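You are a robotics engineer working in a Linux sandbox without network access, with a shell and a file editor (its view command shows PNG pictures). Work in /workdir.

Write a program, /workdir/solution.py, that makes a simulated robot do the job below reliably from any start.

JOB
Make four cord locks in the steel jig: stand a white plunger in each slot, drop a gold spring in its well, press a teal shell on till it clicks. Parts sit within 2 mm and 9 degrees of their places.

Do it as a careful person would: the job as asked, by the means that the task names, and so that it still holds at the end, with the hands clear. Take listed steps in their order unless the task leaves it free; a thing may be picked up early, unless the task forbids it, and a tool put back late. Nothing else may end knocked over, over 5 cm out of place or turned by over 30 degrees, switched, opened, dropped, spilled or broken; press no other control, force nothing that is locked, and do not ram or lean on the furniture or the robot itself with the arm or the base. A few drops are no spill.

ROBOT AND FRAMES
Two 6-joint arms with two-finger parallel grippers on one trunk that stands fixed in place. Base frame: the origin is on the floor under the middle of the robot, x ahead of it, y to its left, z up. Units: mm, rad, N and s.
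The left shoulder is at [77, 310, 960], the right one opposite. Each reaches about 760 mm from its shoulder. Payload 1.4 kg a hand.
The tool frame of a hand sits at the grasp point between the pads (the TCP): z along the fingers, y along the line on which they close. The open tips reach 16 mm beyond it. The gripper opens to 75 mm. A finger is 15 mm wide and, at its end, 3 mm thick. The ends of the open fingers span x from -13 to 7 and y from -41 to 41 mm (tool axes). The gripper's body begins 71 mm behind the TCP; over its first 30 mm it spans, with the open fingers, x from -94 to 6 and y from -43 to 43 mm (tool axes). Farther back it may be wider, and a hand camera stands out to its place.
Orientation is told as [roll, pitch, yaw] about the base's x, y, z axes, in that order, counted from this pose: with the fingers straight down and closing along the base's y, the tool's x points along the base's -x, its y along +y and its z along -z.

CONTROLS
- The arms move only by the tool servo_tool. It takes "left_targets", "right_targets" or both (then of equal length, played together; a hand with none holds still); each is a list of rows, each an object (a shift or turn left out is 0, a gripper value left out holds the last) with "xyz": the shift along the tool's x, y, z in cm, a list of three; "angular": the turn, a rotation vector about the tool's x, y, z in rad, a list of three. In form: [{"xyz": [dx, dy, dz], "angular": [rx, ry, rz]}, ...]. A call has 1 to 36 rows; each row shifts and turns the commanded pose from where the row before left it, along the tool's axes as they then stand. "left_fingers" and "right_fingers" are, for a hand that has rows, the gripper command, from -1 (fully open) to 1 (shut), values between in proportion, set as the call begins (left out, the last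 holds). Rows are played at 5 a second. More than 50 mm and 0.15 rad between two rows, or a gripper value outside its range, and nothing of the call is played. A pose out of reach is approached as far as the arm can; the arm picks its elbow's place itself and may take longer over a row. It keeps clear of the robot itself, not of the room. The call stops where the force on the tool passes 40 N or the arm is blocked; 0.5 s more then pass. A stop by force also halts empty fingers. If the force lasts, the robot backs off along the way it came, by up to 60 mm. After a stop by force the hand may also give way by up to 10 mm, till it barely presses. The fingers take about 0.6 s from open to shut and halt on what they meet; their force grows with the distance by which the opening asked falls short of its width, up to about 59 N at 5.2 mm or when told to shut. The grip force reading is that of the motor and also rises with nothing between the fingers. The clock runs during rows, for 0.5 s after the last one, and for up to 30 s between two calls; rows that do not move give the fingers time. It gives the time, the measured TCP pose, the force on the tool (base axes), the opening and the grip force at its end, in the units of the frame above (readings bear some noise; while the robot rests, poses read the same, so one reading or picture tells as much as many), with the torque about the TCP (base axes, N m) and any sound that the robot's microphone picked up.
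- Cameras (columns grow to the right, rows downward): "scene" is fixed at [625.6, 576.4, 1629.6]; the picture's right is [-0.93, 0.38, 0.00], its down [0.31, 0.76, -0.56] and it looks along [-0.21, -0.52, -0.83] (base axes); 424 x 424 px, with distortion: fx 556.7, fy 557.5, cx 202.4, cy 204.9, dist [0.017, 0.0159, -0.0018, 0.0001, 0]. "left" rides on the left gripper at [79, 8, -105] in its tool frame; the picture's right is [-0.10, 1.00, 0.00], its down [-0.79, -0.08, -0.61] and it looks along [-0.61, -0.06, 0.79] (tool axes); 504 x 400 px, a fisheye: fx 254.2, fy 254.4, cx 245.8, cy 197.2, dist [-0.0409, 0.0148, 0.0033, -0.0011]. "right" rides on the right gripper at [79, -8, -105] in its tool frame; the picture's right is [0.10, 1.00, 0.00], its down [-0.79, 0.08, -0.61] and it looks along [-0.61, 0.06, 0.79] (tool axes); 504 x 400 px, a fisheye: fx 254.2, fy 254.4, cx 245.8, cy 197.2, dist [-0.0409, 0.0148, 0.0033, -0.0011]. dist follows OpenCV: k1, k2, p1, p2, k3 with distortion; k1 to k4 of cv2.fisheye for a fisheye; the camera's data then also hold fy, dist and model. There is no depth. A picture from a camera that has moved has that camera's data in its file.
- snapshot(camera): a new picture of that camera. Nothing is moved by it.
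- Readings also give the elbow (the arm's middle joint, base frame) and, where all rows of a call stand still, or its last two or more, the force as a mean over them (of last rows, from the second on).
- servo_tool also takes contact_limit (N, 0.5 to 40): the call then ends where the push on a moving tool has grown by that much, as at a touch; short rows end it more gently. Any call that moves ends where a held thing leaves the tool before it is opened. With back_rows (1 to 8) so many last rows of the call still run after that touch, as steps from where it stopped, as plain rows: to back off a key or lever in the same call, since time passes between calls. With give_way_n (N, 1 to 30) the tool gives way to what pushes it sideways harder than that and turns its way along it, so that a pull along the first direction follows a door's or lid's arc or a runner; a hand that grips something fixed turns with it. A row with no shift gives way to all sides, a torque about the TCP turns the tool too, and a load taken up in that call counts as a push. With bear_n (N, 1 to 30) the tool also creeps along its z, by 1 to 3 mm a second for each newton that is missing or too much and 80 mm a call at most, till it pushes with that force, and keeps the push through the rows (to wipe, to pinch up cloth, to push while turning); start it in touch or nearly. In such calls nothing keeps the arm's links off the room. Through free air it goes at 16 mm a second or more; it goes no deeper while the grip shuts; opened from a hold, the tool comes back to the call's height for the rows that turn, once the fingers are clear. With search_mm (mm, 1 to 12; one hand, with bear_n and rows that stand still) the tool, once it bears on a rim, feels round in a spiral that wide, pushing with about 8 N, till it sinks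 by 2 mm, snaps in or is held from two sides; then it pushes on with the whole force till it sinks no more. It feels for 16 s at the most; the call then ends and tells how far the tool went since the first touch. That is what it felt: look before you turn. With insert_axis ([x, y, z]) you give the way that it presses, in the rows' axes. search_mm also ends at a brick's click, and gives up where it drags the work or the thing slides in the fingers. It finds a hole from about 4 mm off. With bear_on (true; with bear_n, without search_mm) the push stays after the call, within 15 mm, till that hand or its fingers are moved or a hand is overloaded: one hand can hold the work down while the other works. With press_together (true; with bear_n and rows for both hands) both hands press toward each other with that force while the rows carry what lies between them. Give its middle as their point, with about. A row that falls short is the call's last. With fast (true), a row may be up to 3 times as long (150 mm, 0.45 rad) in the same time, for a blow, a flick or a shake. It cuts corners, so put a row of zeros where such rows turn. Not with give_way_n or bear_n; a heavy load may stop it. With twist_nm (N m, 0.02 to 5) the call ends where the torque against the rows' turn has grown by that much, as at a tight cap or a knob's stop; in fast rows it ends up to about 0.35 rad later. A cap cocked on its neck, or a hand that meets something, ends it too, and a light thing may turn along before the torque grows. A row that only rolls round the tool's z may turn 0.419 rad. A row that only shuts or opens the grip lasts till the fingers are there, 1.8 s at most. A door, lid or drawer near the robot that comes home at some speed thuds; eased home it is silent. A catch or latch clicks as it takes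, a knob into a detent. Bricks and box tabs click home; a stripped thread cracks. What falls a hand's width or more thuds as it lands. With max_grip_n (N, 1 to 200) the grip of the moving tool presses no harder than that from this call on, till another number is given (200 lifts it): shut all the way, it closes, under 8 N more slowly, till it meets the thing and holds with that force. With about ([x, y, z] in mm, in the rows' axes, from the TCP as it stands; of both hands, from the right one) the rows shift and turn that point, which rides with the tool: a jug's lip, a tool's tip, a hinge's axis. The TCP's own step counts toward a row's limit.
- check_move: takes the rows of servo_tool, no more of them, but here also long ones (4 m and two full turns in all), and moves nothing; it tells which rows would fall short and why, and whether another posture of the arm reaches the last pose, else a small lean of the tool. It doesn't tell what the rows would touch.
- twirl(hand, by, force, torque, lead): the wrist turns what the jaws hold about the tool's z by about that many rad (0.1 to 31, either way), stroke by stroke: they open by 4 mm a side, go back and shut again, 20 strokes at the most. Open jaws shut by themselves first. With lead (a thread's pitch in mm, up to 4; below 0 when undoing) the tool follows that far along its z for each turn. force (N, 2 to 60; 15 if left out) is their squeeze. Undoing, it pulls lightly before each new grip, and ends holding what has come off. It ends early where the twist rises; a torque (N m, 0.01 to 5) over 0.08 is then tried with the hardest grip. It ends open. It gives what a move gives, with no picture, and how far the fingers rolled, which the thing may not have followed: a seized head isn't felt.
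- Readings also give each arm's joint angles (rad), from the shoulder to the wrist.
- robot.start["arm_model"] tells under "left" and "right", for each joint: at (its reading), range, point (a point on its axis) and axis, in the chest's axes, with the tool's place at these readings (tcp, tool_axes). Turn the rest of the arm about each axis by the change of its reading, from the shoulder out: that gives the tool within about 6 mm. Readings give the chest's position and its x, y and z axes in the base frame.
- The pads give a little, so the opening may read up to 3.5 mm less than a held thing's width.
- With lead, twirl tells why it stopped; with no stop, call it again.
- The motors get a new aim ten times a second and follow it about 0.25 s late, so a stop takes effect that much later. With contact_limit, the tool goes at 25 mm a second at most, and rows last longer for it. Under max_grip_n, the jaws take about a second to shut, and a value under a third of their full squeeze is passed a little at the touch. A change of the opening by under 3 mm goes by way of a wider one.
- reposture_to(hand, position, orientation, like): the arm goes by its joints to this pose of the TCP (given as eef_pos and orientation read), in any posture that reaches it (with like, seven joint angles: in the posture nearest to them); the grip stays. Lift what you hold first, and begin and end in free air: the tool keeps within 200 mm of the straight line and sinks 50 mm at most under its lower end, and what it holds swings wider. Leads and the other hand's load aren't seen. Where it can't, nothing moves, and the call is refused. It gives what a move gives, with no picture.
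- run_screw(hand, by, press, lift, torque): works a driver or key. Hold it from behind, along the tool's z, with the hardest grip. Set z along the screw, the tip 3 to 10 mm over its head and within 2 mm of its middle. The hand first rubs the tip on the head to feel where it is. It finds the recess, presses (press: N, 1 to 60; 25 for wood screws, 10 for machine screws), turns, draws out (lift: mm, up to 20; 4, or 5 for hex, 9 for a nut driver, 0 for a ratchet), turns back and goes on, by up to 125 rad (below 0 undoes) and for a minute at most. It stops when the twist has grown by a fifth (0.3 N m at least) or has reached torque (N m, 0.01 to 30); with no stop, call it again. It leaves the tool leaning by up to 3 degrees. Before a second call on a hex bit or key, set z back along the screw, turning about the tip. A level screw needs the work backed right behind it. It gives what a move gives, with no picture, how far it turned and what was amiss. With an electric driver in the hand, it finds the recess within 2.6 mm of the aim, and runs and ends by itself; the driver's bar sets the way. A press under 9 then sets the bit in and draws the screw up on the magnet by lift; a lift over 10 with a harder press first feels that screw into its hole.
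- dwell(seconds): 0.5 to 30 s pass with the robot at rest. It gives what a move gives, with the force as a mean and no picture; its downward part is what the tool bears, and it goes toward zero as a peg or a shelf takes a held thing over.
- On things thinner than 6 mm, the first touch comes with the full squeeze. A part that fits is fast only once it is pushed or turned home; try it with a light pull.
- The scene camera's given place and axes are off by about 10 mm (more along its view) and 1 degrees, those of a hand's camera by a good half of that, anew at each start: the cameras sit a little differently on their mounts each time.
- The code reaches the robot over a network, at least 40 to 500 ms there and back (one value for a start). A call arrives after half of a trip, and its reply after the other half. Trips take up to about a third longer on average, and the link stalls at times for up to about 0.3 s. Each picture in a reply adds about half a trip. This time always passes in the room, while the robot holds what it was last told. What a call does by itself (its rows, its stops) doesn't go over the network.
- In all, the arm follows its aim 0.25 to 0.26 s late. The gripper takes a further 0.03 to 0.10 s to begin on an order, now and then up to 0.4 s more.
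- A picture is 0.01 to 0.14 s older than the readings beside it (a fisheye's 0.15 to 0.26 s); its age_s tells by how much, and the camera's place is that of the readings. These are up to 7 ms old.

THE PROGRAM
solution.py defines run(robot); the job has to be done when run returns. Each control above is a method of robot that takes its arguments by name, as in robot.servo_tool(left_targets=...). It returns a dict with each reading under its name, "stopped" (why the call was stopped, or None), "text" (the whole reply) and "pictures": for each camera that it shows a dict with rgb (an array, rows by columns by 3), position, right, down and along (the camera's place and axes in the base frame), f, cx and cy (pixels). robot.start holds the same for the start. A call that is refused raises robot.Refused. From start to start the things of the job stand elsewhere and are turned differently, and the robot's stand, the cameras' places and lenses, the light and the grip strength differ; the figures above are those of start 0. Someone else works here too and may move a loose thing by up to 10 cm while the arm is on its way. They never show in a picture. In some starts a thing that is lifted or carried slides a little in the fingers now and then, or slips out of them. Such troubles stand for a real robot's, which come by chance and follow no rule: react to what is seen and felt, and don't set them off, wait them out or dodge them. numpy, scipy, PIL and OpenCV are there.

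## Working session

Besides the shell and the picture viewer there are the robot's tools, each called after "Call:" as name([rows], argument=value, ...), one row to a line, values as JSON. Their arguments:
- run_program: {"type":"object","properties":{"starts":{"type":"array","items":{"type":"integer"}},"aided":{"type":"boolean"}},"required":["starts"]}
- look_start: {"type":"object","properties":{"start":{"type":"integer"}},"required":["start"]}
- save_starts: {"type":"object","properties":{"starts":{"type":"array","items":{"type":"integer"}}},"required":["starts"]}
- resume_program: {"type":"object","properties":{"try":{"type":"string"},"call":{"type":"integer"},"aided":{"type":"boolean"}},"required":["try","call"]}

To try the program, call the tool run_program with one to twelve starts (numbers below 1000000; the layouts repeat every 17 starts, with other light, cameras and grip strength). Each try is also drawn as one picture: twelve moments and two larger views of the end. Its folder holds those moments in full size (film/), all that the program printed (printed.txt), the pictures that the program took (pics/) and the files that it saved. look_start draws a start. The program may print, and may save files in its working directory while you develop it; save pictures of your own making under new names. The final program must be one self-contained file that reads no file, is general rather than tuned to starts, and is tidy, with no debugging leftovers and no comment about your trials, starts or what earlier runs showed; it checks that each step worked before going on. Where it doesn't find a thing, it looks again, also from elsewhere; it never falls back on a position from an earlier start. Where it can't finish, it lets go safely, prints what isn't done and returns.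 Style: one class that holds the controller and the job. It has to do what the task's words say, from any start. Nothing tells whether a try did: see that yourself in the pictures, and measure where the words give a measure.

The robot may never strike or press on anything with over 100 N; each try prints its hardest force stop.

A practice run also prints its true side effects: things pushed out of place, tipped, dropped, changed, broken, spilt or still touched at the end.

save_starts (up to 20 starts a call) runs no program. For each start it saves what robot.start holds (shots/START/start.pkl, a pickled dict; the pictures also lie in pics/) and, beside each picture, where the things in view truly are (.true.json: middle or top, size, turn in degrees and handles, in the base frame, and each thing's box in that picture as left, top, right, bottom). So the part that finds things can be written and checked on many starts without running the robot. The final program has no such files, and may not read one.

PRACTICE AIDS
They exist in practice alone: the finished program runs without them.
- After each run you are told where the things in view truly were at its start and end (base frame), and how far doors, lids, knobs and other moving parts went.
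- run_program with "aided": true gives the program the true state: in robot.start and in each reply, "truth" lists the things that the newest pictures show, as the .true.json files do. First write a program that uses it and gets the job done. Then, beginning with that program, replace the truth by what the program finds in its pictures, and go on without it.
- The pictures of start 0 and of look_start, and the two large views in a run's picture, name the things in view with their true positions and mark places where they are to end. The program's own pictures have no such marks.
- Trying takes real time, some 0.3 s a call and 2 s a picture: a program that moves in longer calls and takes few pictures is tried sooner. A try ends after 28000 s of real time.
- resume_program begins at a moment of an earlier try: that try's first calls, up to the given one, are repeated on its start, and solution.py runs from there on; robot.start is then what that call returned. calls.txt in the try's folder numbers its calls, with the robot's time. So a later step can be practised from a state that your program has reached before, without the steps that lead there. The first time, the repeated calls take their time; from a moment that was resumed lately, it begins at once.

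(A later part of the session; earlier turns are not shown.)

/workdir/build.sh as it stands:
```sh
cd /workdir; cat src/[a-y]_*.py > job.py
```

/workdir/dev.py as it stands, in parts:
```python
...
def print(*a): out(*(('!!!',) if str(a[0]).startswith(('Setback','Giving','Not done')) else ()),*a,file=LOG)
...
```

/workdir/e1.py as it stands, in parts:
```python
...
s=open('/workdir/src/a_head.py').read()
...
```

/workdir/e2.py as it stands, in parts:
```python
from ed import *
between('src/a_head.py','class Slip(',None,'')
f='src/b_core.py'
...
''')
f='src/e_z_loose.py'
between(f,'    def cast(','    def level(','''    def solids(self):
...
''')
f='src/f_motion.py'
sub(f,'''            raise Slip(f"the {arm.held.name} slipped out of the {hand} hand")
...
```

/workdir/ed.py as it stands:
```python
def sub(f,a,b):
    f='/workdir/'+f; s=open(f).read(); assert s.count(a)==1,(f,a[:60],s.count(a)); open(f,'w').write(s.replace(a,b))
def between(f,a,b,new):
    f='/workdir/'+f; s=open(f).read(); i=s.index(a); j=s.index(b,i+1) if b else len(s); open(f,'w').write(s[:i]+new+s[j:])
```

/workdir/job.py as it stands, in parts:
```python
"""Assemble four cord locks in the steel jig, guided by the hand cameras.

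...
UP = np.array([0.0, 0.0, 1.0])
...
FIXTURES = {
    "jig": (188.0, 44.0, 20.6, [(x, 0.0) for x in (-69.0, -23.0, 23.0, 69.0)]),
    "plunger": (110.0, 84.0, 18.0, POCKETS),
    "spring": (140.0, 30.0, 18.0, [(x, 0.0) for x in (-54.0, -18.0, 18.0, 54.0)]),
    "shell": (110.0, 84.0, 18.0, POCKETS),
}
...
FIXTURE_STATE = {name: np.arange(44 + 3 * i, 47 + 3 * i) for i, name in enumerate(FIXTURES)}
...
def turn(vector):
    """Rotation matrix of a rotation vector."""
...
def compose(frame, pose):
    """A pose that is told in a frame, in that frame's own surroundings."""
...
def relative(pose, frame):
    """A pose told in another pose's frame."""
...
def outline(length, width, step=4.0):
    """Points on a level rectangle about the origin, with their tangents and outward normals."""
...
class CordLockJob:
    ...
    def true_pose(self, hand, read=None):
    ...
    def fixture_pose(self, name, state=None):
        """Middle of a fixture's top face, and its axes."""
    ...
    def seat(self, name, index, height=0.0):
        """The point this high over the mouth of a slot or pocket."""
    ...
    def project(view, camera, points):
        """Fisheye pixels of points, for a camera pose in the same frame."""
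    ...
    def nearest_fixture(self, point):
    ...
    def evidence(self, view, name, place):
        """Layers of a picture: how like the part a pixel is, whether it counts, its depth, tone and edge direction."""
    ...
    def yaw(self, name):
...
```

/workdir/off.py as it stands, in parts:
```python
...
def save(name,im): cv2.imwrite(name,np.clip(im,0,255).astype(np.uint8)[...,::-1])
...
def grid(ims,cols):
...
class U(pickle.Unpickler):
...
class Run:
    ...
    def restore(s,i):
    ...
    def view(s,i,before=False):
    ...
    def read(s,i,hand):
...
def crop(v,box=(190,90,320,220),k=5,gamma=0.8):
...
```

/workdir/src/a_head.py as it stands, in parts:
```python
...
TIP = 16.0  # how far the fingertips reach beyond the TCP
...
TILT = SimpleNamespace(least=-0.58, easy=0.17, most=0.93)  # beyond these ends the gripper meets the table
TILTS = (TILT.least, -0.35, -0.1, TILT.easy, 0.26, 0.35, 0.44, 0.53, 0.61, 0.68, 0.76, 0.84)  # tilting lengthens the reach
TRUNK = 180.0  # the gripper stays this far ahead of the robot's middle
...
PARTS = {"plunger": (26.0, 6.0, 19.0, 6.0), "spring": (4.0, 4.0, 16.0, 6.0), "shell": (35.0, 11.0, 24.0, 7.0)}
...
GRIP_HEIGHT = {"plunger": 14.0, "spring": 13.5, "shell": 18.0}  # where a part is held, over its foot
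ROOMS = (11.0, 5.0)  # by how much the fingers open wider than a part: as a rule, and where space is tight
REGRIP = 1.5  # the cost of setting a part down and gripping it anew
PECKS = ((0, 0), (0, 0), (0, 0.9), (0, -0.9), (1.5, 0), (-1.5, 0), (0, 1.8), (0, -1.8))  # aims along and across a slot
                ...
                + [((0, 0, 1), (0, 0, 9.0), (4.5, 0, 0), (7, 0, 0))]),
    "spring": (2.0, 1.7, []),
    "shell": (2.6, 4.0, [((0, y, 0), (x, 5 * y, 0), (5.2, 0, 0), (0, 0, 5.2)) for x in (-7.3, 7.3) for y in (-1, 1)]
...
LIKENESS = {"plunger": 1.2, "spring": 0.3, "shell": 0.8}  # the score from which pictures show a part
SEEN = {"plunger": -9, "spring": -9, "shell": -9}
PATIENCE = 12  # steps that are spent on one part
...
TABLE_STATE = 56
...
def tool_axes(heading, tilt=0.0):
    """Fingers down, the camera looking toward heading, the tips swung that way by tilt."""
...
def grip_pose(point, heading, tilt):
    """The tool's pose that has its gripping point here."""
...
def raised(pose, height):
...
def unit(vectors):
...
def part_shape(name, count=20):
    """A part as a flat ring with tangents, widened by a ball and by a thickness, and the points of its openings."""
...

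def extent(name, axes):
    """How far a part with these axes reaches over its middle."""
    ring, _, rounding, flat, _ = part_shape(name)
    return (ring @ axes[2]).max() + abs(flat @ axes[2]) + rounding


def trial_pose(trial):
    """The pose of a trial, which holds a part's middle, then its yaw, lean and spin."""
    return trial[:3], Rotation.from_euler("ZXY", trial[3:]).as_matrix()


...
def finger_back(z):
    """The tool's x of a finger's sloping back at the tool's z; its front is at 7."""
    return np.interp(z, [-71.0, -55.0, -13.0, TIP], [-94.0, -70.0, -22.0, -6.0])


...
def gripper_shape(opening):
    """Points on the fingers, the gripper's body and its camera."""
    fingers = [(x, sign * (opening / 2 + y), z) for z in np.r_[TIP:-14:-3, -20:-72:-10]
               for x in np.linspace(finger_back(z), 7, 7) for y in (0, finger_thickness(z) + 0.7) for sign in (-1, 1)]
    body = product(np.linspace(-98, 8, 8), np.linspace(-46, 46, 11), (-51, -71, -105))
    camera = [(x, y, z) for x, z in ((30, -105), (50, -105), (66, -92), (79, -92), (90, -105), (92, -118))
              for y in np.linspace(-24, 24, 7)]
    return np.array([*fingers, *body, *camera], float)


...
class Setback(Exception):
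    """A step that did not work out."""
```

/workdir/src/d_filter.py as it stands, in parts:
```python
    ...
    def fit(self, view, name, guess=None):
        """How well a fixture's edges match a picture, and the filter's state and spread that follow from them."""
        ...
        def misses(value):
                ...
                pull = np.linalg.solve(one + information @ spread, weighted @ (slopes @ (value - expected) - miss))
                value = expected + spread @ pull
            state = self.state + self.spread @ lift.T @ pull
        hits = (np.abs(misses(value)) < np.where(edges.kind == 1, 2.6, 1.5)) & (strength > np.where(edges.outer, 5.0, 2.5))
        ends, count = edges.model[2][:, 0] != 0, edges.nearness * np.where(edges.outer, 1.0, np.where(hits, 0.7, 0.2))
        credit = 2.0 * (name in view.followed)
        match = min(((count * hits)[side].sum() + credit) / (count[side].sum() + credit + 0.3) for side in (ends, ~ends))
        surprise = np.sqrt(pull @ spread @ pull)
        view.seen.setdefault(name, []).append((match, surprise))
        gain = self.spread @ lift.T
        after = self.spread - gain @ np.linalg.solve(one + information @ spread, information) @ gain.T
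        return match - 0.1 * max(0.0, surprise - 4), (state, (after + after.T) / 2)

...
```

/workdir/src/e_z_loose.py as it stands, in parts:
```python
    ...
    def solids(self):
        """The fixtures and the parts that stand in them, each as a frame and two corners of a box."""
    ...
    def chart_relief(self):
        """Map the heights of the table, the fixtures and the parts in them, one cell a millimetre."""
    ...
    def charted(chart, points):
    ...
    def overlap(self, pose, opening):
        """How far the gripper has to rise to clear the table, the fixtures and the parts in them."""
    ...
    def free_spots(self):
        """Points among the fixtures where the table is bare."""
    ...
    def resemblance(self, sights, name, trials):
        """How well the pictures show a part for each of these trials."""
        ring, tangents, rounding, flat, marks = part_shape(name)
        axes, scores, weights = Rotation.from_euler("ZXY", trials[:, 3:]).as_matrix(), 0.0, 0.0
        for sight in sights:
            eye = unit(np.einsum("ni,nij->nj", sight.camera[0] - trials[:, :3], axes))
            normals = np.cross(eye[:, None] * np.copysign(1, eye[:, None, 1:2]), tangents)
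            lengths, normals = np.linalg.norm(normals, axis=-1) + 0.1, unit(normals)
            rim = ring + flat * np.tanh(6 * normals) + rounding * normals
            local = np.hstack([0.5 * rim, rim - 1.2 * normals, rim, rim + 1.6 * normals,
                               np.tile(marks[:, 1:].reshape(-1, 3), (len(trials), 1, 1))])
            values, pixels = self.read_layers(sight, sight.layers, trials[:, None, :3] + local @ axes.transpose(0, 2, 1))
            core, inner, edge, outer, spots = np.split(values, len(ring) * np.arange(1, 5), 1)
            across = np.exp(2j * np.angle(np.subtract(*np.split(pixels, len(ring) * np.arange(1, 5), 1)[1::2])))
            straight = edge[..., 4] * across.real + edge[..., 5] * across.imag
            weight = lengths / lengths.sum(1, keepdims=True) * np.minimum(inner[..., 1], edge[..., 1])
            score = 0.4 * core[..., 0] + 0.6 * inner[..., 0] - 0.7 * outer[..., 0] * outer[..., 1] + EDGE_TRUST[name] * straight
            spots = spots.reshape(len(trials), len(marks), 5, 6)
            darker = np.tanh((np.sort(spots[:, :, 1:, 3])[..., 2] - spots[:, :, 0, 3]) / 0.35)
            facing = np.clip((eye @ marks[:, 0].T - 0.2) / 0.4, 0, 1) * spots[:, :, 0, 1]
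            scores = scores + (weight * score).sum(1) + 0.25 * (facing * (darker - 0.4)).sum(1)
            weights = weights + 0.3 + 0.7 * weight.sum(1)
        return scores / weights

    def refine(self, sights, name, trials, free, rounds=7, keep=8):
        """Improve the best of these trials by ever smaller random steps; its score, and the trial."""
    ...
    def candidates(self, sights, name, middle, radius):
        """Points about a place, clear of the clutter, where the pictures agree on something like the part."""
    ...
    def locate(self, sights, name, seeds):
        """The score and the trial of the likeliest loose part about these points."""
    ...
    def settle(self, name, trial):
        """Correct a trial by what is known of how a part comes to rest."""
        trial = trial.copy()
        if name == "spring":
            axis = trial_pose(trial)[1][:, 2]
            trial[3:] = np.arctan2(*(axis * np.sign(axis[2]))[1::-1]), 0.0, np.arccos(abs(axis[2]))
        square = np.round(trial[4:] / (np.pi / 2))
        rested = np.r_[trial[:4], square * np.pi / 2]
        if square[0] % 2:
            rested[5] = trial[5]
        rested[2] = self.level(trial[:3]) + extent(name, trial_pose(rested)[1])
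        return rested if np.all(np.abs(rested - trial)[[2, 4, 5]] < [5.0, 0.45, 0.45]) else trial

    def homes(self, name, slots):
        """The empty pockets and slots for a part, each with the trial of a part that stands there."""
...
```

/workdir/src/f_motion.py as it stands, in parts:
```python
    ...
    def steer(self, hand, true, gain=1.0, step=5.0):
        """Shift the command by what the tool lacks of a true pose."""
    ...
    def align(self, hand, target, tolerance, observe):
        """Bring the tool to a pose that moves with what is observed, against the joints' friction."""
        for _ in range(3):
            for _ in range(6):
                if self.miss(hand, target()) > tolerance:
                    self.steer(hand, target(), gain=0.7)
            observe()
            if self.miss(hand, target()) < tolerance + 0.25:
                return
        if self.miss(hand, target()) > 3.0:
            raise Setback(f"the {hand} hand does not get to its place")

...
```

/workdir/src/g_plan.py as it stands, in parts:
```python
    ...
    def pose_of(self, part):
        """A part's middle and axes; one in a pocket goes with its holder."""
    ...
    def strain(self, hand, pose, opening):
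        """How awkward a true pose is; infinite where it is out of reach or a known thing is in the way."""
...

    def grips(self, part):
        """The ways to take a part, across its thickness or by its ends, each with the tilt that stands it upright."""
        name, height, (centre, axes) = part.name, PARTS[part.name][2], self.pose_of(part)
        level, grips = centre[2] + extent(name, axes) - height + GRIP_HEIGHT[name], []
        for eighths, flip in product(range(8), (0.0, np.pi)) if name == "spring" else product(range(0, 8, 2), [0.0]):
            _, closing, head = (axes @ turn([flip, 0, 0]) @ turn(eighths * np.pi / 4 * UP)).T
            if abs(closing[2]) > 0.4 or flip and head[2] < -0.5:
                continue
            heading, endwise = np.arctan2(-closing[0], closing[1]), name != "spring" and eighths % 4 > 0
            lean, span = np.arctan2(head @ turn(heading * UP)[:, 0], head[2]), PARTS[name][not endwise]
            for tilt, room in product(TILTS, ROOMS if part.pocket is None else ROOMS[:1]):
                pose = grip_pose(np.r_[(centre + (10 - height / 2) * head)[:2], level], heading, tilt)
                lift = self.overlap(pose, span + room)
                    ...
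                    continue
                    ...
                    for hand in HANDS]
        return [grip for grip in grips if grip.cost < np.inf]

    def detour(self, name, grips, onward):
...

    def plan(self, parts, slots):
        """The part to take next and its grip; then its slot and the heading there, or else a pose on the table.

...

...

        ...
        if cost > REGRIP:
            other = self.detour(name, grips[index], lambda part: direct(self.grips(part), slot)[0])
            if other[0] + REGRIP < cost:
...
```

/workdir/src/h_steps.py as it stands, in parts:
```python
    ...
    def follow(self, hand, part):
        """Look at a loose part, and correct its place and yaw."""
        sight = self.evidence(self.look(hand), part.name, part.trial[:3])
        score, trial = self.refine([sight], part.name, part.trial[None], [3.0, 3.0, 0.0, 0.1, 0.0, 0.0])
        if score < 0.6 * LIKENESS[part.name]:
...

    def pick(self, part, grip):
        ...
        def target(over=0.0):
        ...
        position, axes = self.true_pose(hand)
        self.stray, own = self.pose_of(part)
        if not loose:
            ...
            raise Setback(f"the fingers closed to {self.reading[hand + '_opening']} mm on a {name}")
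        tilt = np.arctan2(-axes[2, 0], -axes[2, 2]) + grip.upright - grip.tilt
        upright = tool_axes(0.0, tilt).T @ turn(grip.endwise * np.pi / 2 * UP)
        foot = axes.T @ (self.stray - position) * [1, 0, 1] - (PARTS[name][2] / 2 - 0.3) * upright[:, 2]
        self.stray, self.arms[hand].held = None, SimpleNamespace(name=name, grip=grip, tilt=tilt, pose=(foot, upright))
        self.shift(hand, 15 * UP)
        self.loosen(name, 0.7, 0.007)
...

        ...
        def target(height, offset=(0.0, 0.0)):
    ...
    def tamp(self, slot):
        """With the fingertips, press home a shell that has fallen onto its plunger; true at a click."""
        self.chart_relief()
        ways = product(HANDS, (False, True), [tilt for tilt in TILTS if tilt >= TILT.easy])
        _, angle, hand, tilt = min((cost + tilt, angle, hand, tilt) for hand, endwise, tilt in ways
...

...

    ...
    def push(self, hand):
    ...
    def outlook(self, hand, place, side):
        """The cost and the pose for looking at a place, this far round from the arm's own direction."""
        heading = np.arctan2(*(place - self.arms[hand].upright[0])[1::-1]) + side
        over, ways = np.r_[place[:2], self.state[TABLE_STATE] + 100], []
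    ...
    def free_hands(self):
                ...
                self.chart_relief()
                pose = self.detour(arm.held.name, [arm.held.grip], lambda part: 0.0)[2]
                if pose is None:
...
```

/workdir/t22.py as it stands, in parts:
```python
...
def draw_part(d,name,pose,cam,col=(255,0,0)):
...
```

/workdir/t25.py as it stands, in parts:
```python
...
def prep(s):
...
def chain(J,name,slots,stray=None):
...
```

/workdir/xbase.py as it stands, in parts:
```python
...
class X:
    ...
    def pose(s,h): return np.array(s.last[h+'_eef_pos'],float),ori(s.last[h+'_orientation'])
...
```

View /workdir/pics/m.png

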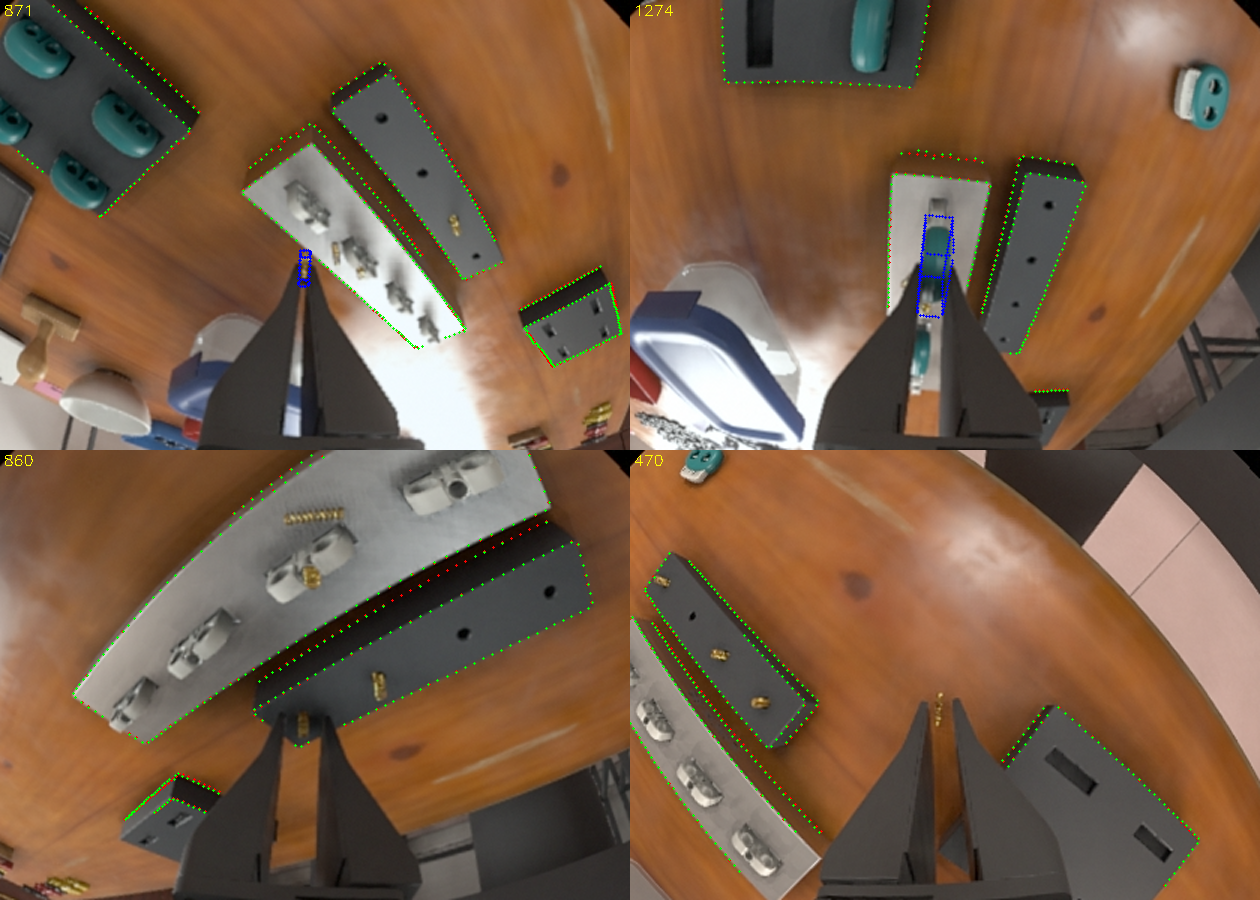

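```bash
cd /workdir; cat t20.py; nproc
```

```text
from off import *
rng=np.random.default_rng(0); pos=[]; neg=[]
for d in sorted(glob.glob('runs/010_*')+glob.glob('runs/012_*')):
    R=Run(d[5:]); J=R.J
    looks={int(l.split()[1]):l.split()[3] for l in open(d+('/dev.txt' if '012' in d else '/printed.txt')) if l.startswith('  look')}
    I=[i for i in looks if looks[i]!='None' and i in R.N]
    for i in rng.choice(I,min(len(I),14),replace=False):
        name=looks[i]; v=R.view(i); m=J.fit(v,name)[0]; pos.append((m,d[5:],i,name))
        idx=FIXTURE_STATE[name]; a=rng.uniform(0,6.3); J.state[idx]+=[*(rng.uniform(15,80)*np.array([np.cos(a),np.sin(a)])),rng.normal(0,0.2)]; J.spread[idx,idx]+=np.array([2,2,.01])**2
        neg.append((J.fit(v,name)[0],d[5:],i,name))
for p in sorted(pos)[:12]: print('pos',p)
for p in sorted(neg)[-12:]: print('neg',p)
print(len(pos))
2
```

```bash
cd /workdir; python3 - <<'E'
import sys; sys.path.insert(0,'/workdir')
from ed import *
sub('src/d_filter.py','view.seen.setdefault(name, []).append((match, surprise))','view.seen.setdefault(name, []).append((match, surprise)); view.raw = edges, misses(value), strength, surprise')
E
sh build.sh; cat > t26.py <<'E'
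from off import *
rng=np.random.default_rng(0); D=[]
for d in sorted(sum([glob.glob(f'runs/{p}_*') for p in sys.argv[2:]],[])):
    R=Run(d[5:]); J=R.J
    looks={int(l.split()[1]):l.split()[3] for l in open(d+'/dev.txt') if l.startswith('  look')}
    I=[i for i in looks if looks[i]!='None' and i in R.N]
    for i in rng.permutation(I)[:int(sys.argv[1])]:
        name=looks[i]; v=R.view(i); v.raw=None; J.fit(v,name)
        if v.raw: D.append((1,d[5:],i,name,v.raw))
        for k in range(2):
            R.restore(i); idx=FIXTURE_STATE[name]; a=rng.uniform(0,6.3) if k else J.yaw(name)+np.pi*rng.integers(2); J.state[idx]+=[*(rng.uniform(12,80)*np.array([np.cos(a),np.sin(a)])),rng.normal(0,0.2*k)]; J.spread[idx,idx]+=np.array([2,2,.01])**2
            v.raw=None; J.fit(v,name)
            if v.raw: D.append((0,d[5:],i,name,v.raw))
pickle.dump(D,open('match.pkl','wb'))
E
cat > t27.py <<'E'
from off import *
D=pickle.load(open('match.pkl','rb'))
def score(raw,W,credit=2.0):
    e,m,st,sur=raw; hits=(np.abs(m)<np.where(e.kind==1,2.6,1.5))&(st>np.where(e.outer,5.0,2.5)); ends=e.model[2][:,0]!=0
    cls=np.where(e.kind==1,1,np.where(e.outer,0,2)); c=e.nearness*np.array(W)[cls,1-hits]
    return min(((c*hits)[s].sum()+credit)/(c[s].sum()+credit+.3) for s in (ends,~ends))-0.1*max(0,sur-4)
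for W in ([[1,1],[1,1],[.7,.2]],[[1,1],[.7,.4],[1,.3]],[[1,1],[.5,.3],[1,.5]],[[1,1],[.4,.4],[1,.4]],[[1,1],[.3,.3],[1,1]]):
  for cr in (2.0,):
    P=np.sort([score(d[4],W,cr) for d in D if d[0]]); N=np.sort([score(d[4],W,cr) for d in D if not d[0]]); print(W,cr,len(P),P[:10],N[-10:])
E
time python3 t26.py 200 016; python3 t27.py
```

```text
[[1, 1], [1, 1], [0.7, 0.2]] 2.0 122 [0.56 0.58 0.58 0.6  0.6  0.6  0.62 0.62 0.62 0.63] [0.65 0.67 0.69 0.7  0.71 0.71 0.76 0.77 0.8  0.84]
[[1, 1], [0.7, 0.4], [1, 0.3]] 2.0 122 [0.77 0.78 0.78 0.79 0.81 0.81 0.81 0.82 0.82 0.83] [0.69 0.71 0.72 0.72 0.74 0.76 0.76 0.78 0.8  0.84]
[[1, 1], [0.5, 0.3], [1, 0.5]] 2.0 122 [0.77 0.81 0.81 0.82 0.84 0.84 0.84 0.85 0.85 0.86] [0.66 0.69 0.7  0.7  0.71 0.74 0.76 0.76 0.8  0.84]
[[1, 1], [0.4, 0.4], [1, 0.4]] 2.0 122 [0.77 0.77 0.77 0.78 0.8  0.8  0.8  0.81 0.81 0.83] [0.66 0.67 0.68 0.7  0.71 0.74 0.76 0.77 0.8  0.84]
[[1, 1], [0.3, 0.3], [1, 1]] 2.0 122 [0.77 0.8  0.8  0.82 0.84 0.84 0.84 0.85 0.85 0.86] [0.6  0.62 0.63 0.63 0.7  0.71 0.74 0.76 0.8  0.84]
real	0m14.661s
user	0m14.539s
sys	0m0.144s
```

```bash
cd /workdir; cat >> t27.py <<'E'
A,B=[[1,1],[1,1],[.7,.2]],[[1,1],[.3,.3],[1,1]]
def score2(raw,credit=2.0):
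    e,m,st,sur=raw; hits=(np.abs(m)<np.where(e.kind==1,2.6,1.5))&(st>np.where(e.outer,5.0,2.5)); ends=e.model[2][:,0]!=0
    c=e.nearness*np.where(hits|(e.outer&(e.kind!=1)),1,0.35)
    return min(((c*hits)[s].sum()+credit)/(c[s].sum()+credit+.3) for s in (ends,~ends))-0.1*max(0,sur-4)
for nm,f in (('old',lambda r:score(r,A)),('max',lambda r:max(score(r,A),score(r,B))),('s2',score2)):
    P=np.sort([f(d[4]) for d in D if d[0]]); N=np.array([f(d[4]) for d in D if not d[0]]); print(nm,P[:5],len(N),[(N>t).sum() for t in (.5,.6,.7)])
for d in D:
    if not d[0] and score(d[4],A)>0.6: e=d[4][0]; ends=e.model[2][:,0]!=0; print(d[1:4],round(score(d[4],A),2),'ends',e.nearness[ends].sum().round(1),'sur',round(d[4][3],1),end='; ')
E
python3 t27.py | tail -4
```

```text
old [0.56 0.58 0.58 0.6  0.6 ] 239 [np.int64(18), np.int64(12), np.int64(7)]
max [0.77 0.8  0.8  0.82 0.84] 239 [np.int64(19), np.int64(14), np.int64(8)]
s2 [0.77 0.8  0.8  0.81 0.84] 239 [np.int64(30), np.int64(20), np.int64(11)]
('016_start18', np.int64(1030), 'jig') 0.8 ends 3.2 sur 0.9; ('016_start18', np.int64(23), 'plunger') 0.71 ends 43.4 sur 0.9; ('016_start18', np.int64(69), 'jig') 0.69 ends 5.9 sur 1.3; ('016_start18', np.int64(1055), 'jig') 0.63 ends 0.9 sur 0.4; ('016_start18', np.int64(67), 'jig') 0.71 ends 8.1 sur 1.0; ('016_start18', np.int64(872), 'jig') 0.77 ends 24.8 sur 1.1; ('016_start18', np.int64(86), 'jig') 0.7 ends 10.9 sur 1.0; ('016_start18', np.int64(306), 'jig') 0.65 ends 4.0 sur 0.4; ('016_start18', np.int64(347), 'jig') 0.84 ends 0.0 sur 0.4; ('016_start18', np.int64(324), 'jig') 0.67 ends 5.0 sur 0.6; ('016_start18', np.int64(358), 'jig') 0.76 ends 4.8 sur 0.4; ('016_start18', np.int64(295), 'jig') 0.64 ends 4.7 sur 0.2; 
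```

```bash
cd /workdir; python3 - <<'E'
import sys; sys.path.insert(0,'/workdir')
from ed import *
between('src/d_filter.py','        ends, count = edges','        surprise =','''        counts = edges.nearness * [np.where(edges.outer, 1.0, np.where(hits, 0.7, 0.2)), np.where(edges.kind == 1, 0.3, 1.0)]
        ends, credit = edges.model[2][:, 0] != 0, 2.0 * (name in view.followed)
        match = np.min([((counts * hits) @ side + credit) / (counts @ side + credit + 0.3) for side in (ends, ~ends)], 0).max()
''')
E
sh build.sh; cat > t28.py <<'E'
from off import *
R=Run('016_start18'); J=R.J; v=R.view(470)
for i in (472,474):
    J.reading=R.L[i][2]; tool=J.true_pose('left'); print(tool[0], J.reading['left_ft_torque'], J.reading['left_contact_force'])
c,A=J.fixture_pose('plunger'); P=c+outline(110,84,step=6)[0]@A.T; L=(P-tool[0])@tool[1]
print(L[(np.abs(L[:,1])<60)&(L[:,0]>-130)].round().tolist())
for p in J.stock['plunger']: print((J.seat('plunger',p,13)-tool[0])@tool[1])
E
python3 t28.py; ls runs/016_start18/film
```

```text
[314.03 133.56 766.16] [0.26, -0.13, -0.06] [-0.3, 1.6, 5.5]
[314.16 133.49 766.16] [0.48, -0.31, -0.13] [2.1, 2.2, 12.7]
[[-51.0, 6.0, -28.0], [-54.0, 11.0, -30.0], [-57.0, 16.0, -32.0], [-60.0, 22.0, -34.0], [-63.0, 27.0, -36.0], [-65.0, 32.0, -38.0], [-68.0, 37.0, -40.0], [-71.0, 42.0, -42.0], [-74.0, 47.0, -44.0], [-77.0, 52.0, -46.0], [-80.0, 58.0, -48.0], [6.0, 53.0, 11.0], [3.0, 58.0, 9.0], [-49.0, 6.0, -27.0], [-44.0, 9.0, -24.0], [-40.0, 12.0, -21.0], [-36.0, 16.0, -18.0], [-32.0, 19.0, -15.0], [-28.0, 23.0, -12.0], [-24.0, 26.0, -9.0], [-19.0, 30.0, -6.0], [-15.0, 33.0, -4.0], [-11.0, 37.0, -1.0], [-7.0, 40.0, 2.0], [-3.0, 44.0, 5.0], [2.0, 47.0, 8.0], [6.0, 50.0, 11.0]]
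00_0s.png
01_52s.png
02_107s.png
03_193s.png
04_318s.png
05_488s.png
06_729s.png
07_907s.png
08_1121s.png
09_1456s.png
10_1796s.png
11_2160s.png
```

```bash
cd /workdir; cat > t29.py <<'E'
from off import *
from t22 import draw_part
R=Run('016_start18'); J=R.J; ims=[]; lay=[]; half=18
for i,tr in ((611,[308,-21,748,0,0,0]),(613,[308,-21,748,0,0,0]),(906,[363,-129,748,0,0,0]),(908,[363,-129,748,0,0,0]),(418,[465,114,742,-5,0,90]),(420,[465,114,742,-5,0,90]),(468,[306,124,742,41,0,90]),(470,[306,124,742,41,0,90])):
    v=R.view(i); t=np.r_[tr[:3],np.radians(tr[3:])]; fx=J.nearest_fixture(t[:3]); F=[q for q in v.truth if q['name']==('steel jig' if fx=='jig' else fx+' holder')][0]
    y=np.radians(F['yaw']); y+=np.pi*np.round((J.yaw(fx)-y)/np.pi); t[:3]=compose(J.fixture_pose(fx),relative((t[:3],np.eye(3)),(np.r_[F['centre'][:2],740+FIXTURES[fx][2]],turn(y*UP))))[0]
    e=J.evidence(v,'spring',t[:3]); u=np.round(J.project(v,e.camera,t[:3])).astype(int); box=(u[0]-half,u[1]-half,u[0]+half,u[1]+half)
    im,d=crop(v,box,80/half,0.9); draw_part(d,'spring',t,e.camera); ims.append(im)
    v.image=np.repeat(e.layers[...,:1]*255,3,2); im,d=crop(v,box,80/half,1); draw_part(d,'spring',t,e.camera); lay.append(im)
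save('pics/m.png',grid(ims+lay,8))
E
python3 t29.py && echo ok
```

```text
ok
```

View /workdir/pics/m.png

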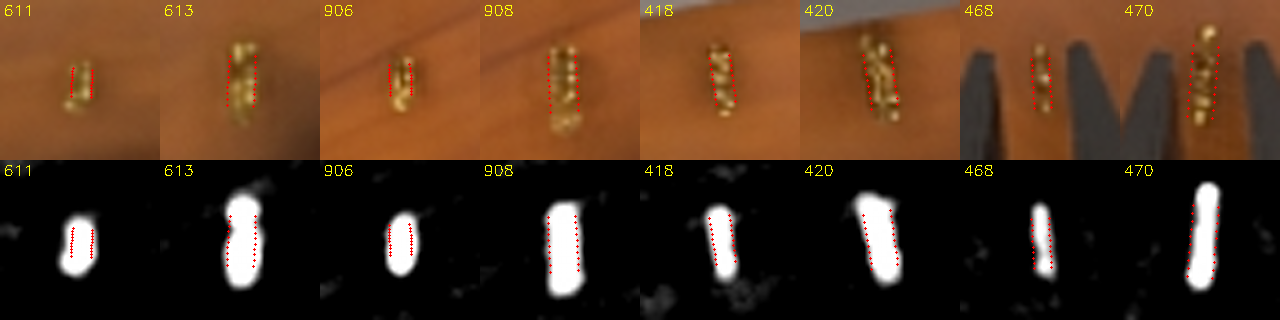

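```bash
cd /workdir; python3 - <<'E'
import sys; sys.path.insert(0,'/workdir')
from ed import *
sub('src/a_head.py','"spring": (2.0, 1.7, []),','"spring": (6.0, 0.5, []),')
sub('src/a_head.py','np.interp(z, [-71.0, -55.0, -13.0, TIP], [-94.0, -70.0, -22.0, -6.0])','np.interp(z, [-71.0, TIP], [-94.0, -6.0])')
sub('src/a_head.py','''its camera."""
    fingers''','''its camera, with a margin that grows outward."""
    fingers''')
sub('src/a_head.py','return np.array([*fingers, *body, *camera], float)','return np.array([*fingers, *body, *camera]) * [1.04, 1.04, 1.0]')
sub('src/e_z_loose.py','''            eye = unit(np.einsum("ni,nij->nj", sight.camera[0] - trials[:, :3], axes))
''','''            toward = unit(sight.camera[0] - trials[:, :3])
            if name == "spring":  # being round, it always faces the camera
                axes[..., 0] = unit(np.cross(toward, axes[..., 2]))
                axes[..., 1] = np.cross(axes[..., 2], axes[..., 0])
            eye = np.einsum("ni,nij->nj", toward, axes)
''')
sub('src/h_steps.py','[3.0, 3.0, 0.0, 0.1, 0.0, 0.0]','[3.0, 3.0, 0.0, 0.0, 0.0, 0.0]')
sub('src/h_steps.py','correct its place and yaw','correct its place')
sub('src/f_motion.py','''                    self.steer(hand, target(), gain=0.7)
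''','''                    self.steer(hand, target(), gain=0.7)
                if self.push(hand) > 12:
                    raise Setback(f"something is in the {hand} hand's way")
''')
E
sh build.sh; cat > t30.py <<'E'
from off import *
import re
NM={'jig':'steel jig','plunger':'plunger holder','spring':'spring holder','shell':'shell holder'}
def world(R,ids,p):
    J=R.J; fx=J.nearest_fixture(p); F=[q for i in ids for q in R.L[i][2]['truth'] if q['name']==NM[fx]]
    if not F: return p
    F=F[-1]; y=np.radians(F['yaw']); y+=np.pi*np.round((J.yaw(fx)-y)/np.pi); return compose((np.r_[F['centre'][:2],740+FIXTURES[fx][2]],turn(y*UP)),relative((p,np.eye(3)),J.fixture_pose(fx)))[0]
def truth(R,ids,name,p):
    T=[t for i in ids for t in R.L[i][2]['truth'] if t['name'].endswith(name)]; return min(T,key=lambda t:np.linalg.norm(t['centre']-p))
def load(pat):
    for d in sorted(sum([glob.glob(f'runs/{p}*') for p in pat.split(',')],[])):
        R=Run(d[5:]); R.notes=U(open(d+'/notes.pkl','rb')).load()
        R.J.clutter=np.kron([n for n in R.notes if n[0]=='clutter'][0][1],np.ones((5,5),np.float32)); yield R
if __name__=='__main__':
  for R in load(sys.argv[1]):
    J=R.J; F=[int(m) for m in re.findall(r'FOLLOW (\d+)',open(R.dir+'/dev.txt').read())]
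    for _,name,slots,place,radius,ids,sc0,t0 in [n for n in R.notes if n[0]=='inspect' and n[1] in sys.argv[2:] and len(n[5])>1]:
        V=[R.view(i) for i in ids]; S=[J.evidence(v,name,place) for v in V]
        seeds=[t[:3] for _,_,t in J.homes(name,slots) if np.linalg.norm((t[:3]-place)[:2])<radius]; sc,t=J.locate(S,name,seeds+J.candidates(S,name,place,radius))
        if t is None: print(ids[0],'none'); continue
        w=world(R,ids,t[:3]); T=truth(R,ids,name,w); s=J.settle(name,t); o=f"{R.dir[-7:]} {ids[0]} {name} {sc0:.2f}>{sc:.2f} err {(w-T['centre']).round(1)} tilt {np.degrees(np.arccos(trial_pose(t)[1][2,2])):.0f}>{np.degrees(np.arccos(trial_pose(s)[1][2,2])):.0f}/{T['tilt']}"
        for i in [i for i in F if ids[-1]<i<ids[-1]+10]:
            v=R.view(i); sc,s=J.refine([J.evidence(v,name,s[:3])],name,s[None],[3,3,0,0,0,0]); o+=f" | {sc:.2f} {(world(R,ids,s[:3])-T['centre']).round(1)}"
        print(o,flush=True)
E
python3 t30.py 016 spring
```

```text
start18 386 spring 0.91>0.89 err [-0.   0.2 -0.6] tilt 91>90/90
start18 402 spring 0.82>0.81 err [-0.3  0.3 -0.1] tilt 91>90/90 | 1.02 [ 0.9 -0.4  0. ] | 1.03 [ 0.  -0.   0.1]
start18 451 spring 0.95>0.91 err [-0.9 -0.3  0.3] tilt 84>90/90 | 0.74 [-0.8 -0.5 -0.2] | 0.86 [-1.2 -1.   0.1]
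start18 499 spring 0.89>0.85 err [ 1.1  1.2 -0.1] tilt 99>90/90 | 0.99 [ 2.1  1.8 -0. ] | 0.99 [ 2.6  2.6 -0.2]
start18 546 spring 0.92>0.92 err [-0.8  0.2  0.1] tilt 89>90/90 | 0.94 [-1.4  0.2 -0. ] | 1.04 [0.3 0.9 0.2]
start18 594 spring 0.97>0.96 err [-0.4 -0.6  0.5] tilt 179>0/180 | 0.85 [ 0.3 -0.2 -0. ] | 1.00 [0.3 0.1 0.1]
start18 676 spring 0.73>0.71 err [ 0.2  1.  -0.5] tilt 100>90/90
start18 692 spring 0.66>0.65 err [-0.2  0.3 -0.7] tilt 103>90/90
start18 708 spring 0.68>0.68 err [ 0.1  0.8 -0.4] tilt 76>90/90
start18 724 spring 0.67>0.65 err [ 0.1  0.4 -0.2] tilt 87>90/90
start18 740 spring 0.67>0.64 err [ 0.4  0.9 -0.2] tilt 77>90/90
start18 756 spring 0.70>0.68 err [ 0.2  0.7 -0.9] tilt 83>90/90
start18 772 spring 0.55>0.53 err [ 0.6  1.1 -0.5] tilt 86>90/90
start18 788 spring 0.66>0.61 err [ 0.3  1.3 -0.4] tilt 101>90/90
start18 804 spring 0.75>0.73 err [ 0.3  0.7 -0.5] tilt 86>90/90
start18 820 spring 0.69>0.65 err [ 0.3  0.5 -0.8] tilt 89>90/90
start18 836 spring 0.78>0.73 err [-0.2  0.2 -0.6] tilt 99>90/90
start18 889 spring 0.93>0.94 err [1.  0.3 0.7] tilt 175>0/0 | 0.98 [ 0.6  0.  -0. ] | 1.07 [ 0.4 -0.  -0. ]
```

```bash
cd /workdir; python3 - <<'E'
import sys; sys.path.insert(0,'/workdir')
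from ed import *
f='src/a_head.py'
between(f,'def extent(','def trial_pose','''def extent(name, direction):
    """How far a part reaches from its middle in a direction that is told in its own axes."""
    ring, _, rounding, flat, _ = part_shape(name)
    return (ring @ direction).max() + abs(flat @ direction) + rounding


def heading_of(vector):
    return np.arctan2(vector[1], vector[0])


''')
between(f,'ROOMS = (','REGRIP =','''# By how much the fingers open wider than a part and are set off its middle: as a rule, then where space is tight.
LEEWAYS = ((11.0, 0.0), (11.0, 4.5), (11.0, -4.5), (4.0, 0.0), (4.0, 4.5), (4.0, -4.5))
''')
sub(f,'(TILT.least, -0.35, -0.1, TILT.easy,','(TILT.least, -0.35, -0.15, 0.0, TILT.easy,')
sub('src/e_z_loose.py','extent(name, trial_pose(rested)[1])','extent(name, trial_pose(rested)[1][2])')
sub('src/e_z_loose.py','np.arctan2(*(axis * np.sign(axis[2]))[1::-1])','heading_of(np.copysign(1, axis[2]) * axis)')
sub('src/h_steps.py','np.arctan2(*(place - self.arms[hand].upright[0])[1::-1])','heading_of(place - self.arms[hand].upright[0])')
f='src/g_plan.py'
between(f,'    def grips(','    def plan(','''    def grips(self, name, pose, leeways=LEEWAYS[:1]):
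        """The ways to take a part with this pose, each with its cost and the tilt that would stand the part upright."""
        (centre, axes), height, grips = pose, PARTS[name][2], []
        level = centre[2] + extent(name, axes[2]) - height + GRIP_HEIGHT[name]
        sides = [turn(angle * UP)[:, 1] for angle in np.arange(0, 2 * np.pi, np.pi / (4 if name == "spring" else 2))]
        for closing, (room, shift), tilt in product(sides + [UP, -UP], leeways, TILTS):
            if abs(axes[2] @ closing) > 0.4:
                continue
            heading, span = heading_of(axes @ closing) - np.pi / 2, PARTS[name][np.argmax(np.abs(closing))]
            ahead, own = turn(heading * UP)[:, 0], axes
            if name == "spring" and ahead @ axes[:, 2] < -0.7:  # either end may be its head
                own = axes * [1, -1, -1]
            lean = 0.0 if closing[2] else np.arctan2(ahead @ own[:, 2], own[2, 2])
            tool = grip_pose(np.r_[(centre + (10 - height / 2) * own[:, 2] + shift * ahead)[:2], level], heading, tilt)
            lift = self.overlap(tool, span + room)
            tool = raised(tool, lift)
            edge = np.linspace([-6, 0, TIP], [7, 0, TIP], 14) @ tool[1].T + tool[0] - centre
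            edge = edge[edge[:, 2] < edge[:, 2].min() + 1.5]
            if lift > 0.5 and edge[:, 2].min() > -1.2 or np.abs(edge @ ahead).min() > 0.6 * extent(name, ahead @ axes) + 0.3:
                continue
            endwise = name != "spring" and abs(closing[0]) > 0.9
            cost = 2 * (tilt - TILT.easy) ** 2 + 0.3 * endwise + abs(closing[2]) + 0.1 * (leeways[0][0] - room + abs(shift))
            grips += [SimpleNamespace(
                hand=hand, endwise=endwise, tilt=tilt, upright=tilt + lean, span=span, opening=span + room, low=lift > 0.5,
                direct=axes[2, 2] > 0.9999 and tilt >= TILT.easy and not shift,
                hold=relative((centre, own), tool), pose=relative(tool, pose),
                cost=cost + self.strain(hand, tool, span + room) + self.random.uniform(0, 0.3 * self.setbacks))
                for hand in HANDS]
        return [grip for grip in grips if grip.cost < np.inf]

    def erecting(self, name, pose):
        """The cost of gripping a lying part so that it can be stood upright, even if it lies a little askew."""
        heads = [pose[1][:, 2], -pose[1][:, 2]][:1 + (name == "spring")]
        return min(max(self.strain(hand, grip_pose(np.r_[pose[0][:2], self.state[TABLE_STATE] + 7.5], heading_of(head) + skew,
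                                                   TILT.least), PARTS[name][0] + 11) for skew in (-0.12, 0.12))
                   for hand in HANDS for head in heads)

    def detour(self, name, grips, onward):
        """The cost, the grip and the tool's pose of a good way to set a part on the table, for gripping it anew.

        The part is stood upright where that can be done; else it is laid so that the next grip can do so.
        """
        spots, found = self.free_spots(), []
        ways = [(grip, tilt, (tool_axes(0.0, tilt) @ grip.hold[1])[2, 2]) for grip in grips
                for tilt in {grip.tilt, np.clip(grip.upright, TILT.least, TILT.most)}]
        for some, rate in (([way for way in ways if way[2] > 0.995], onward),
                           ([way for way in ways if abs(way[2]) < 0.5], partial(self.erecting, name))):
            costs = np.array([grip.cost + 3 * min(abs(up), 1 - up) for grip, _, up in some])
            for attempt in range(3000 if some and len(spots) else 0):
                index = np.argmin(costs + self.random.exponential(0.3 + attempt / 500, len(costs)) * 10)
                (grip, tilt, _), spot = some[index], self.random.choice(spots)
                tool_turn = tool_axes(self.random.uniform(-np.pi, np.pi), tilt)
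                offset, axes = compose((0.0, tool_turn), grip.hold)
                centre = spot + extent(name, axes[2]) * UP
                tool = raised((centre - offset, tool_turn), min(5.0, self.overlap((centre - offset, tool_turn), grip.opening)))
                cost = costs[index] + self.strain(grip.hand, tool, grip.opening)
                if cost < np.inf and (cost := cost + rate((centre, axes))) < np.inf:
                    found.append((cost, grip, tool))
                if len(found) >= 12:
                    break
            if found:
                break
        return min(found, key=lambda way: way[0], default=(np.inf, None, None))

''')
sub(f,'''for grip in grips
                    if grip.tilt >= TILT.easy and abs(grip.upright - grip.tilt) < 0.01]''','''for grip in grips if grip.direct]''')
sub(f,'''        self.chart_relief()
        grips = [self.grips(part) for part in parts[:len(slots)]]''','''        def onward(pose):
            return direct(self.grips(name, (pose[0], turn(heading_of(pose[1][:, 0]) * UP))), slot)[0]

        self.chart_relief()
        grips = [self.grips(name, self.pose_of(part), LEEWAYS if part.pocket is None else LEEWAYS[:1])
                 for part in parts[:len(slots)]]''')
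sub(f,'lambda part: direct(self.grips(part), slot)[0])','onward)')
f='src/h_steps.py'
sub(f,'self.stray, own = self.pose_of(part)','self.stray = self.pose_of(part)[0]')
between(f,'        tilt = np.arctan2(-axes[2, 0]','        self.shift(hand, 15 * UP)','''        tilt = np.arctan2(-axes[2, 0], -axes[2, 2])
        own = tool_axes(0.0, tilt).T @ tool_axes(0.0, grip.tilt) @ grip.hold[1]
        foot = axes.T @ (self.stray - position) * [1, 0, 1] - (PARTS[name][2] / 2 - 0.3) * own[:, 2]
        self.stray, self.arms[hand].held = None, SimpleNamespace(name=name, grip=grip, tilt=tilt, pose=(foot, own))
''')
sub(f,'lambda part: 0.0)[2]','lambda pose: 0.0)[2]')
sub('src/a_head.py','SEEN = {"plunger": -9, "spring": -9, "shell": -9}','SEEN = {"plunger": 0.9, "spring": 0.3, "shell": 0.5}  # the same for one picture of a part in its slot')
E
sh build.sh; cat > t31.py <<'E'
from t25 import *
import warnings; warnings.simplefilter('ignore')
rng=np.random.default_rng(int(sys.argv[1])); SL=CordLockJob.standing
def exact_level(J,P):
    z=np.full(len(P),740.0)
    for (c,A),k in J.solids():
        k=k.copy()
        if k[1,2]>0.5: k[:,:2]-=np.sign(k[:,:2]-k[:,:2].mean(0))*1.5
        L=(P-c)@A; ins=np.all((L[:,:2]>k[0,:2])&(L[:,:2]<k[1,:2]),1); z=np.where(ins,np.maximum(z,c[2]+k[1,2]),z)
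    return z
for it in range(int(sys.argv[2])):
    s=rng.choice([0,1,2,3,4,5,6,7,8,9,11,12,13,14,15,16]); J=prep(s); k=rng.integers(3); name=list(PARTS)[k]; n=rng.integers(4); J.stages=[k]*4
    for q in list(PARTS)[:k]: J.stock[q]=[]
    order=list(rng.permutation(4)); pk=list(rng.permutation(4))
    for q in order[:n]: J.stages[q]+=1
    J.stock[name]=[int(p) for p in pk[n+1:]]; slots=[int(q) for q in order[n:]]; a,b=J.seat(name,pk[n]),J.seat('jig',order[n]); f=np.clip(rng.uniform(-1,2.2),0,1); L,W,H,_=PARTS[name]
    while True:
        an=rng.uniform(0,6.3); c=a+f*(b-a)+rng.uniform(0,55)*np.array([np.cos(an),np.sin(an),0]); yaw=rng.uniform(0,6.3); mode=rng.choice(['flat','flat','flat','flat','stand','down'])
        t=np.r_[c,yaw,{'flat':np.pi/2}.get(mode,0),np.pi*(mode=='down')]; A=trial_pose(t)[1]
        z=exact_level(J,c+(np.mgrid[-.5:.6:.125,-.5:.6:.25,-.5:.6:.125].reshape(3,-1).T*[L,W,H]*0.9)@A.T); z0=exact_level(J,c[None])[0]
        if z.max()<=z0 and z0<761 and not J.charted(J.clutter,c): break
    t[2]=z0+extent(name,A[2]); t=J.settle(name,t); t0=time.time()
    o,sl=chain(J,name,slots,SimpleNamespace(name=name,pocket=None,trial=t))
    fx=J.nearest_fixture(c); print('OK  ' if sl is not None else 'FAIL',s,name,mode,fx,relative(trial_pose(t),J.fixture_pose(fx))[0].round(),round(np.degrees(yaw-J.yaw(fx))%360),c[:2].round(),o,round(time.time()-t0),flush=True)
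E
(OMP_NUM_THREADS=1 timeout 500 python3 t31.py 1 60 > o_a.txt 2>&1 &) ; OMP_NUM_THREADS=1 timeout 500 python3 t31.py 2 60 > o_b.txt 2>&1; sleep 3; cat o_a.txt o_b.txt | grep -c OK; cat o_a.txt o_b.txt | grep -v OK; head -12 o_a.txt
```

```text
112
FAIL 7 shell flat jig [-112.  -14.  -15.] 258 [351. 152.] X 1
FAIL 4 plunger down jig [-58.  -3.   9.] 316 [243. 313.] X 1
FAIL 13 shell down jig [-57. -21.  12.] 325 [239. 347.] X 0
FAIL 11 plunger flat jig [-114.   16.  -18.] 319 [531.  54.] X 0
FAIL 13 shell down jig [-69. -45.  -9.] 141 [218. 363.] X 1
OK   7 spring flat jig [ 44. -48. -19.] 288 [317.  -4.] l15>l-33>r10 5
OK   1 plunger stand plunger [-33. -31.   9.] 230 [270. 247.] lE10 0
OK   15 plunger down jig [-37. -37. -11.] 98 [358. 304.] l35>l-33>l10 4
OK   4 shell down jig [89. 19. 12.] 187 [270. 167.] l48>l-33>l10 7
OK   15 plunger flat plunger [ 12. -37.   3.] 100 [403. 318.] lE-33>l10 3
OK   15 plunger stand plunger [-19.  58.  -9.] 201 [503. 310.] l10 1
OK   13 shell stand shell [14. 18. 12.] 314 [ 376. -120.] l20 2
OK   2 spring flat spring [-91. -30. -16.] 292 [261.  83.] r30>l-33>r10 9
OK   1 shell down shell [26. 24. 12.] 186 [ 492. -177.] r-20>l-33>l10 6
OK   15 shell flat spring [-23.  29. -12.] 356 [378. 156.] lE0>lE-33>l10 6
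OK   9 spring flat spring [37. -3.  2.] 284 [288.  13.] r-33>l10 6
OK   2 shell down jig [-67.  42.  -9.] 220 [457.  57.] l39>l-33>l10 6
```

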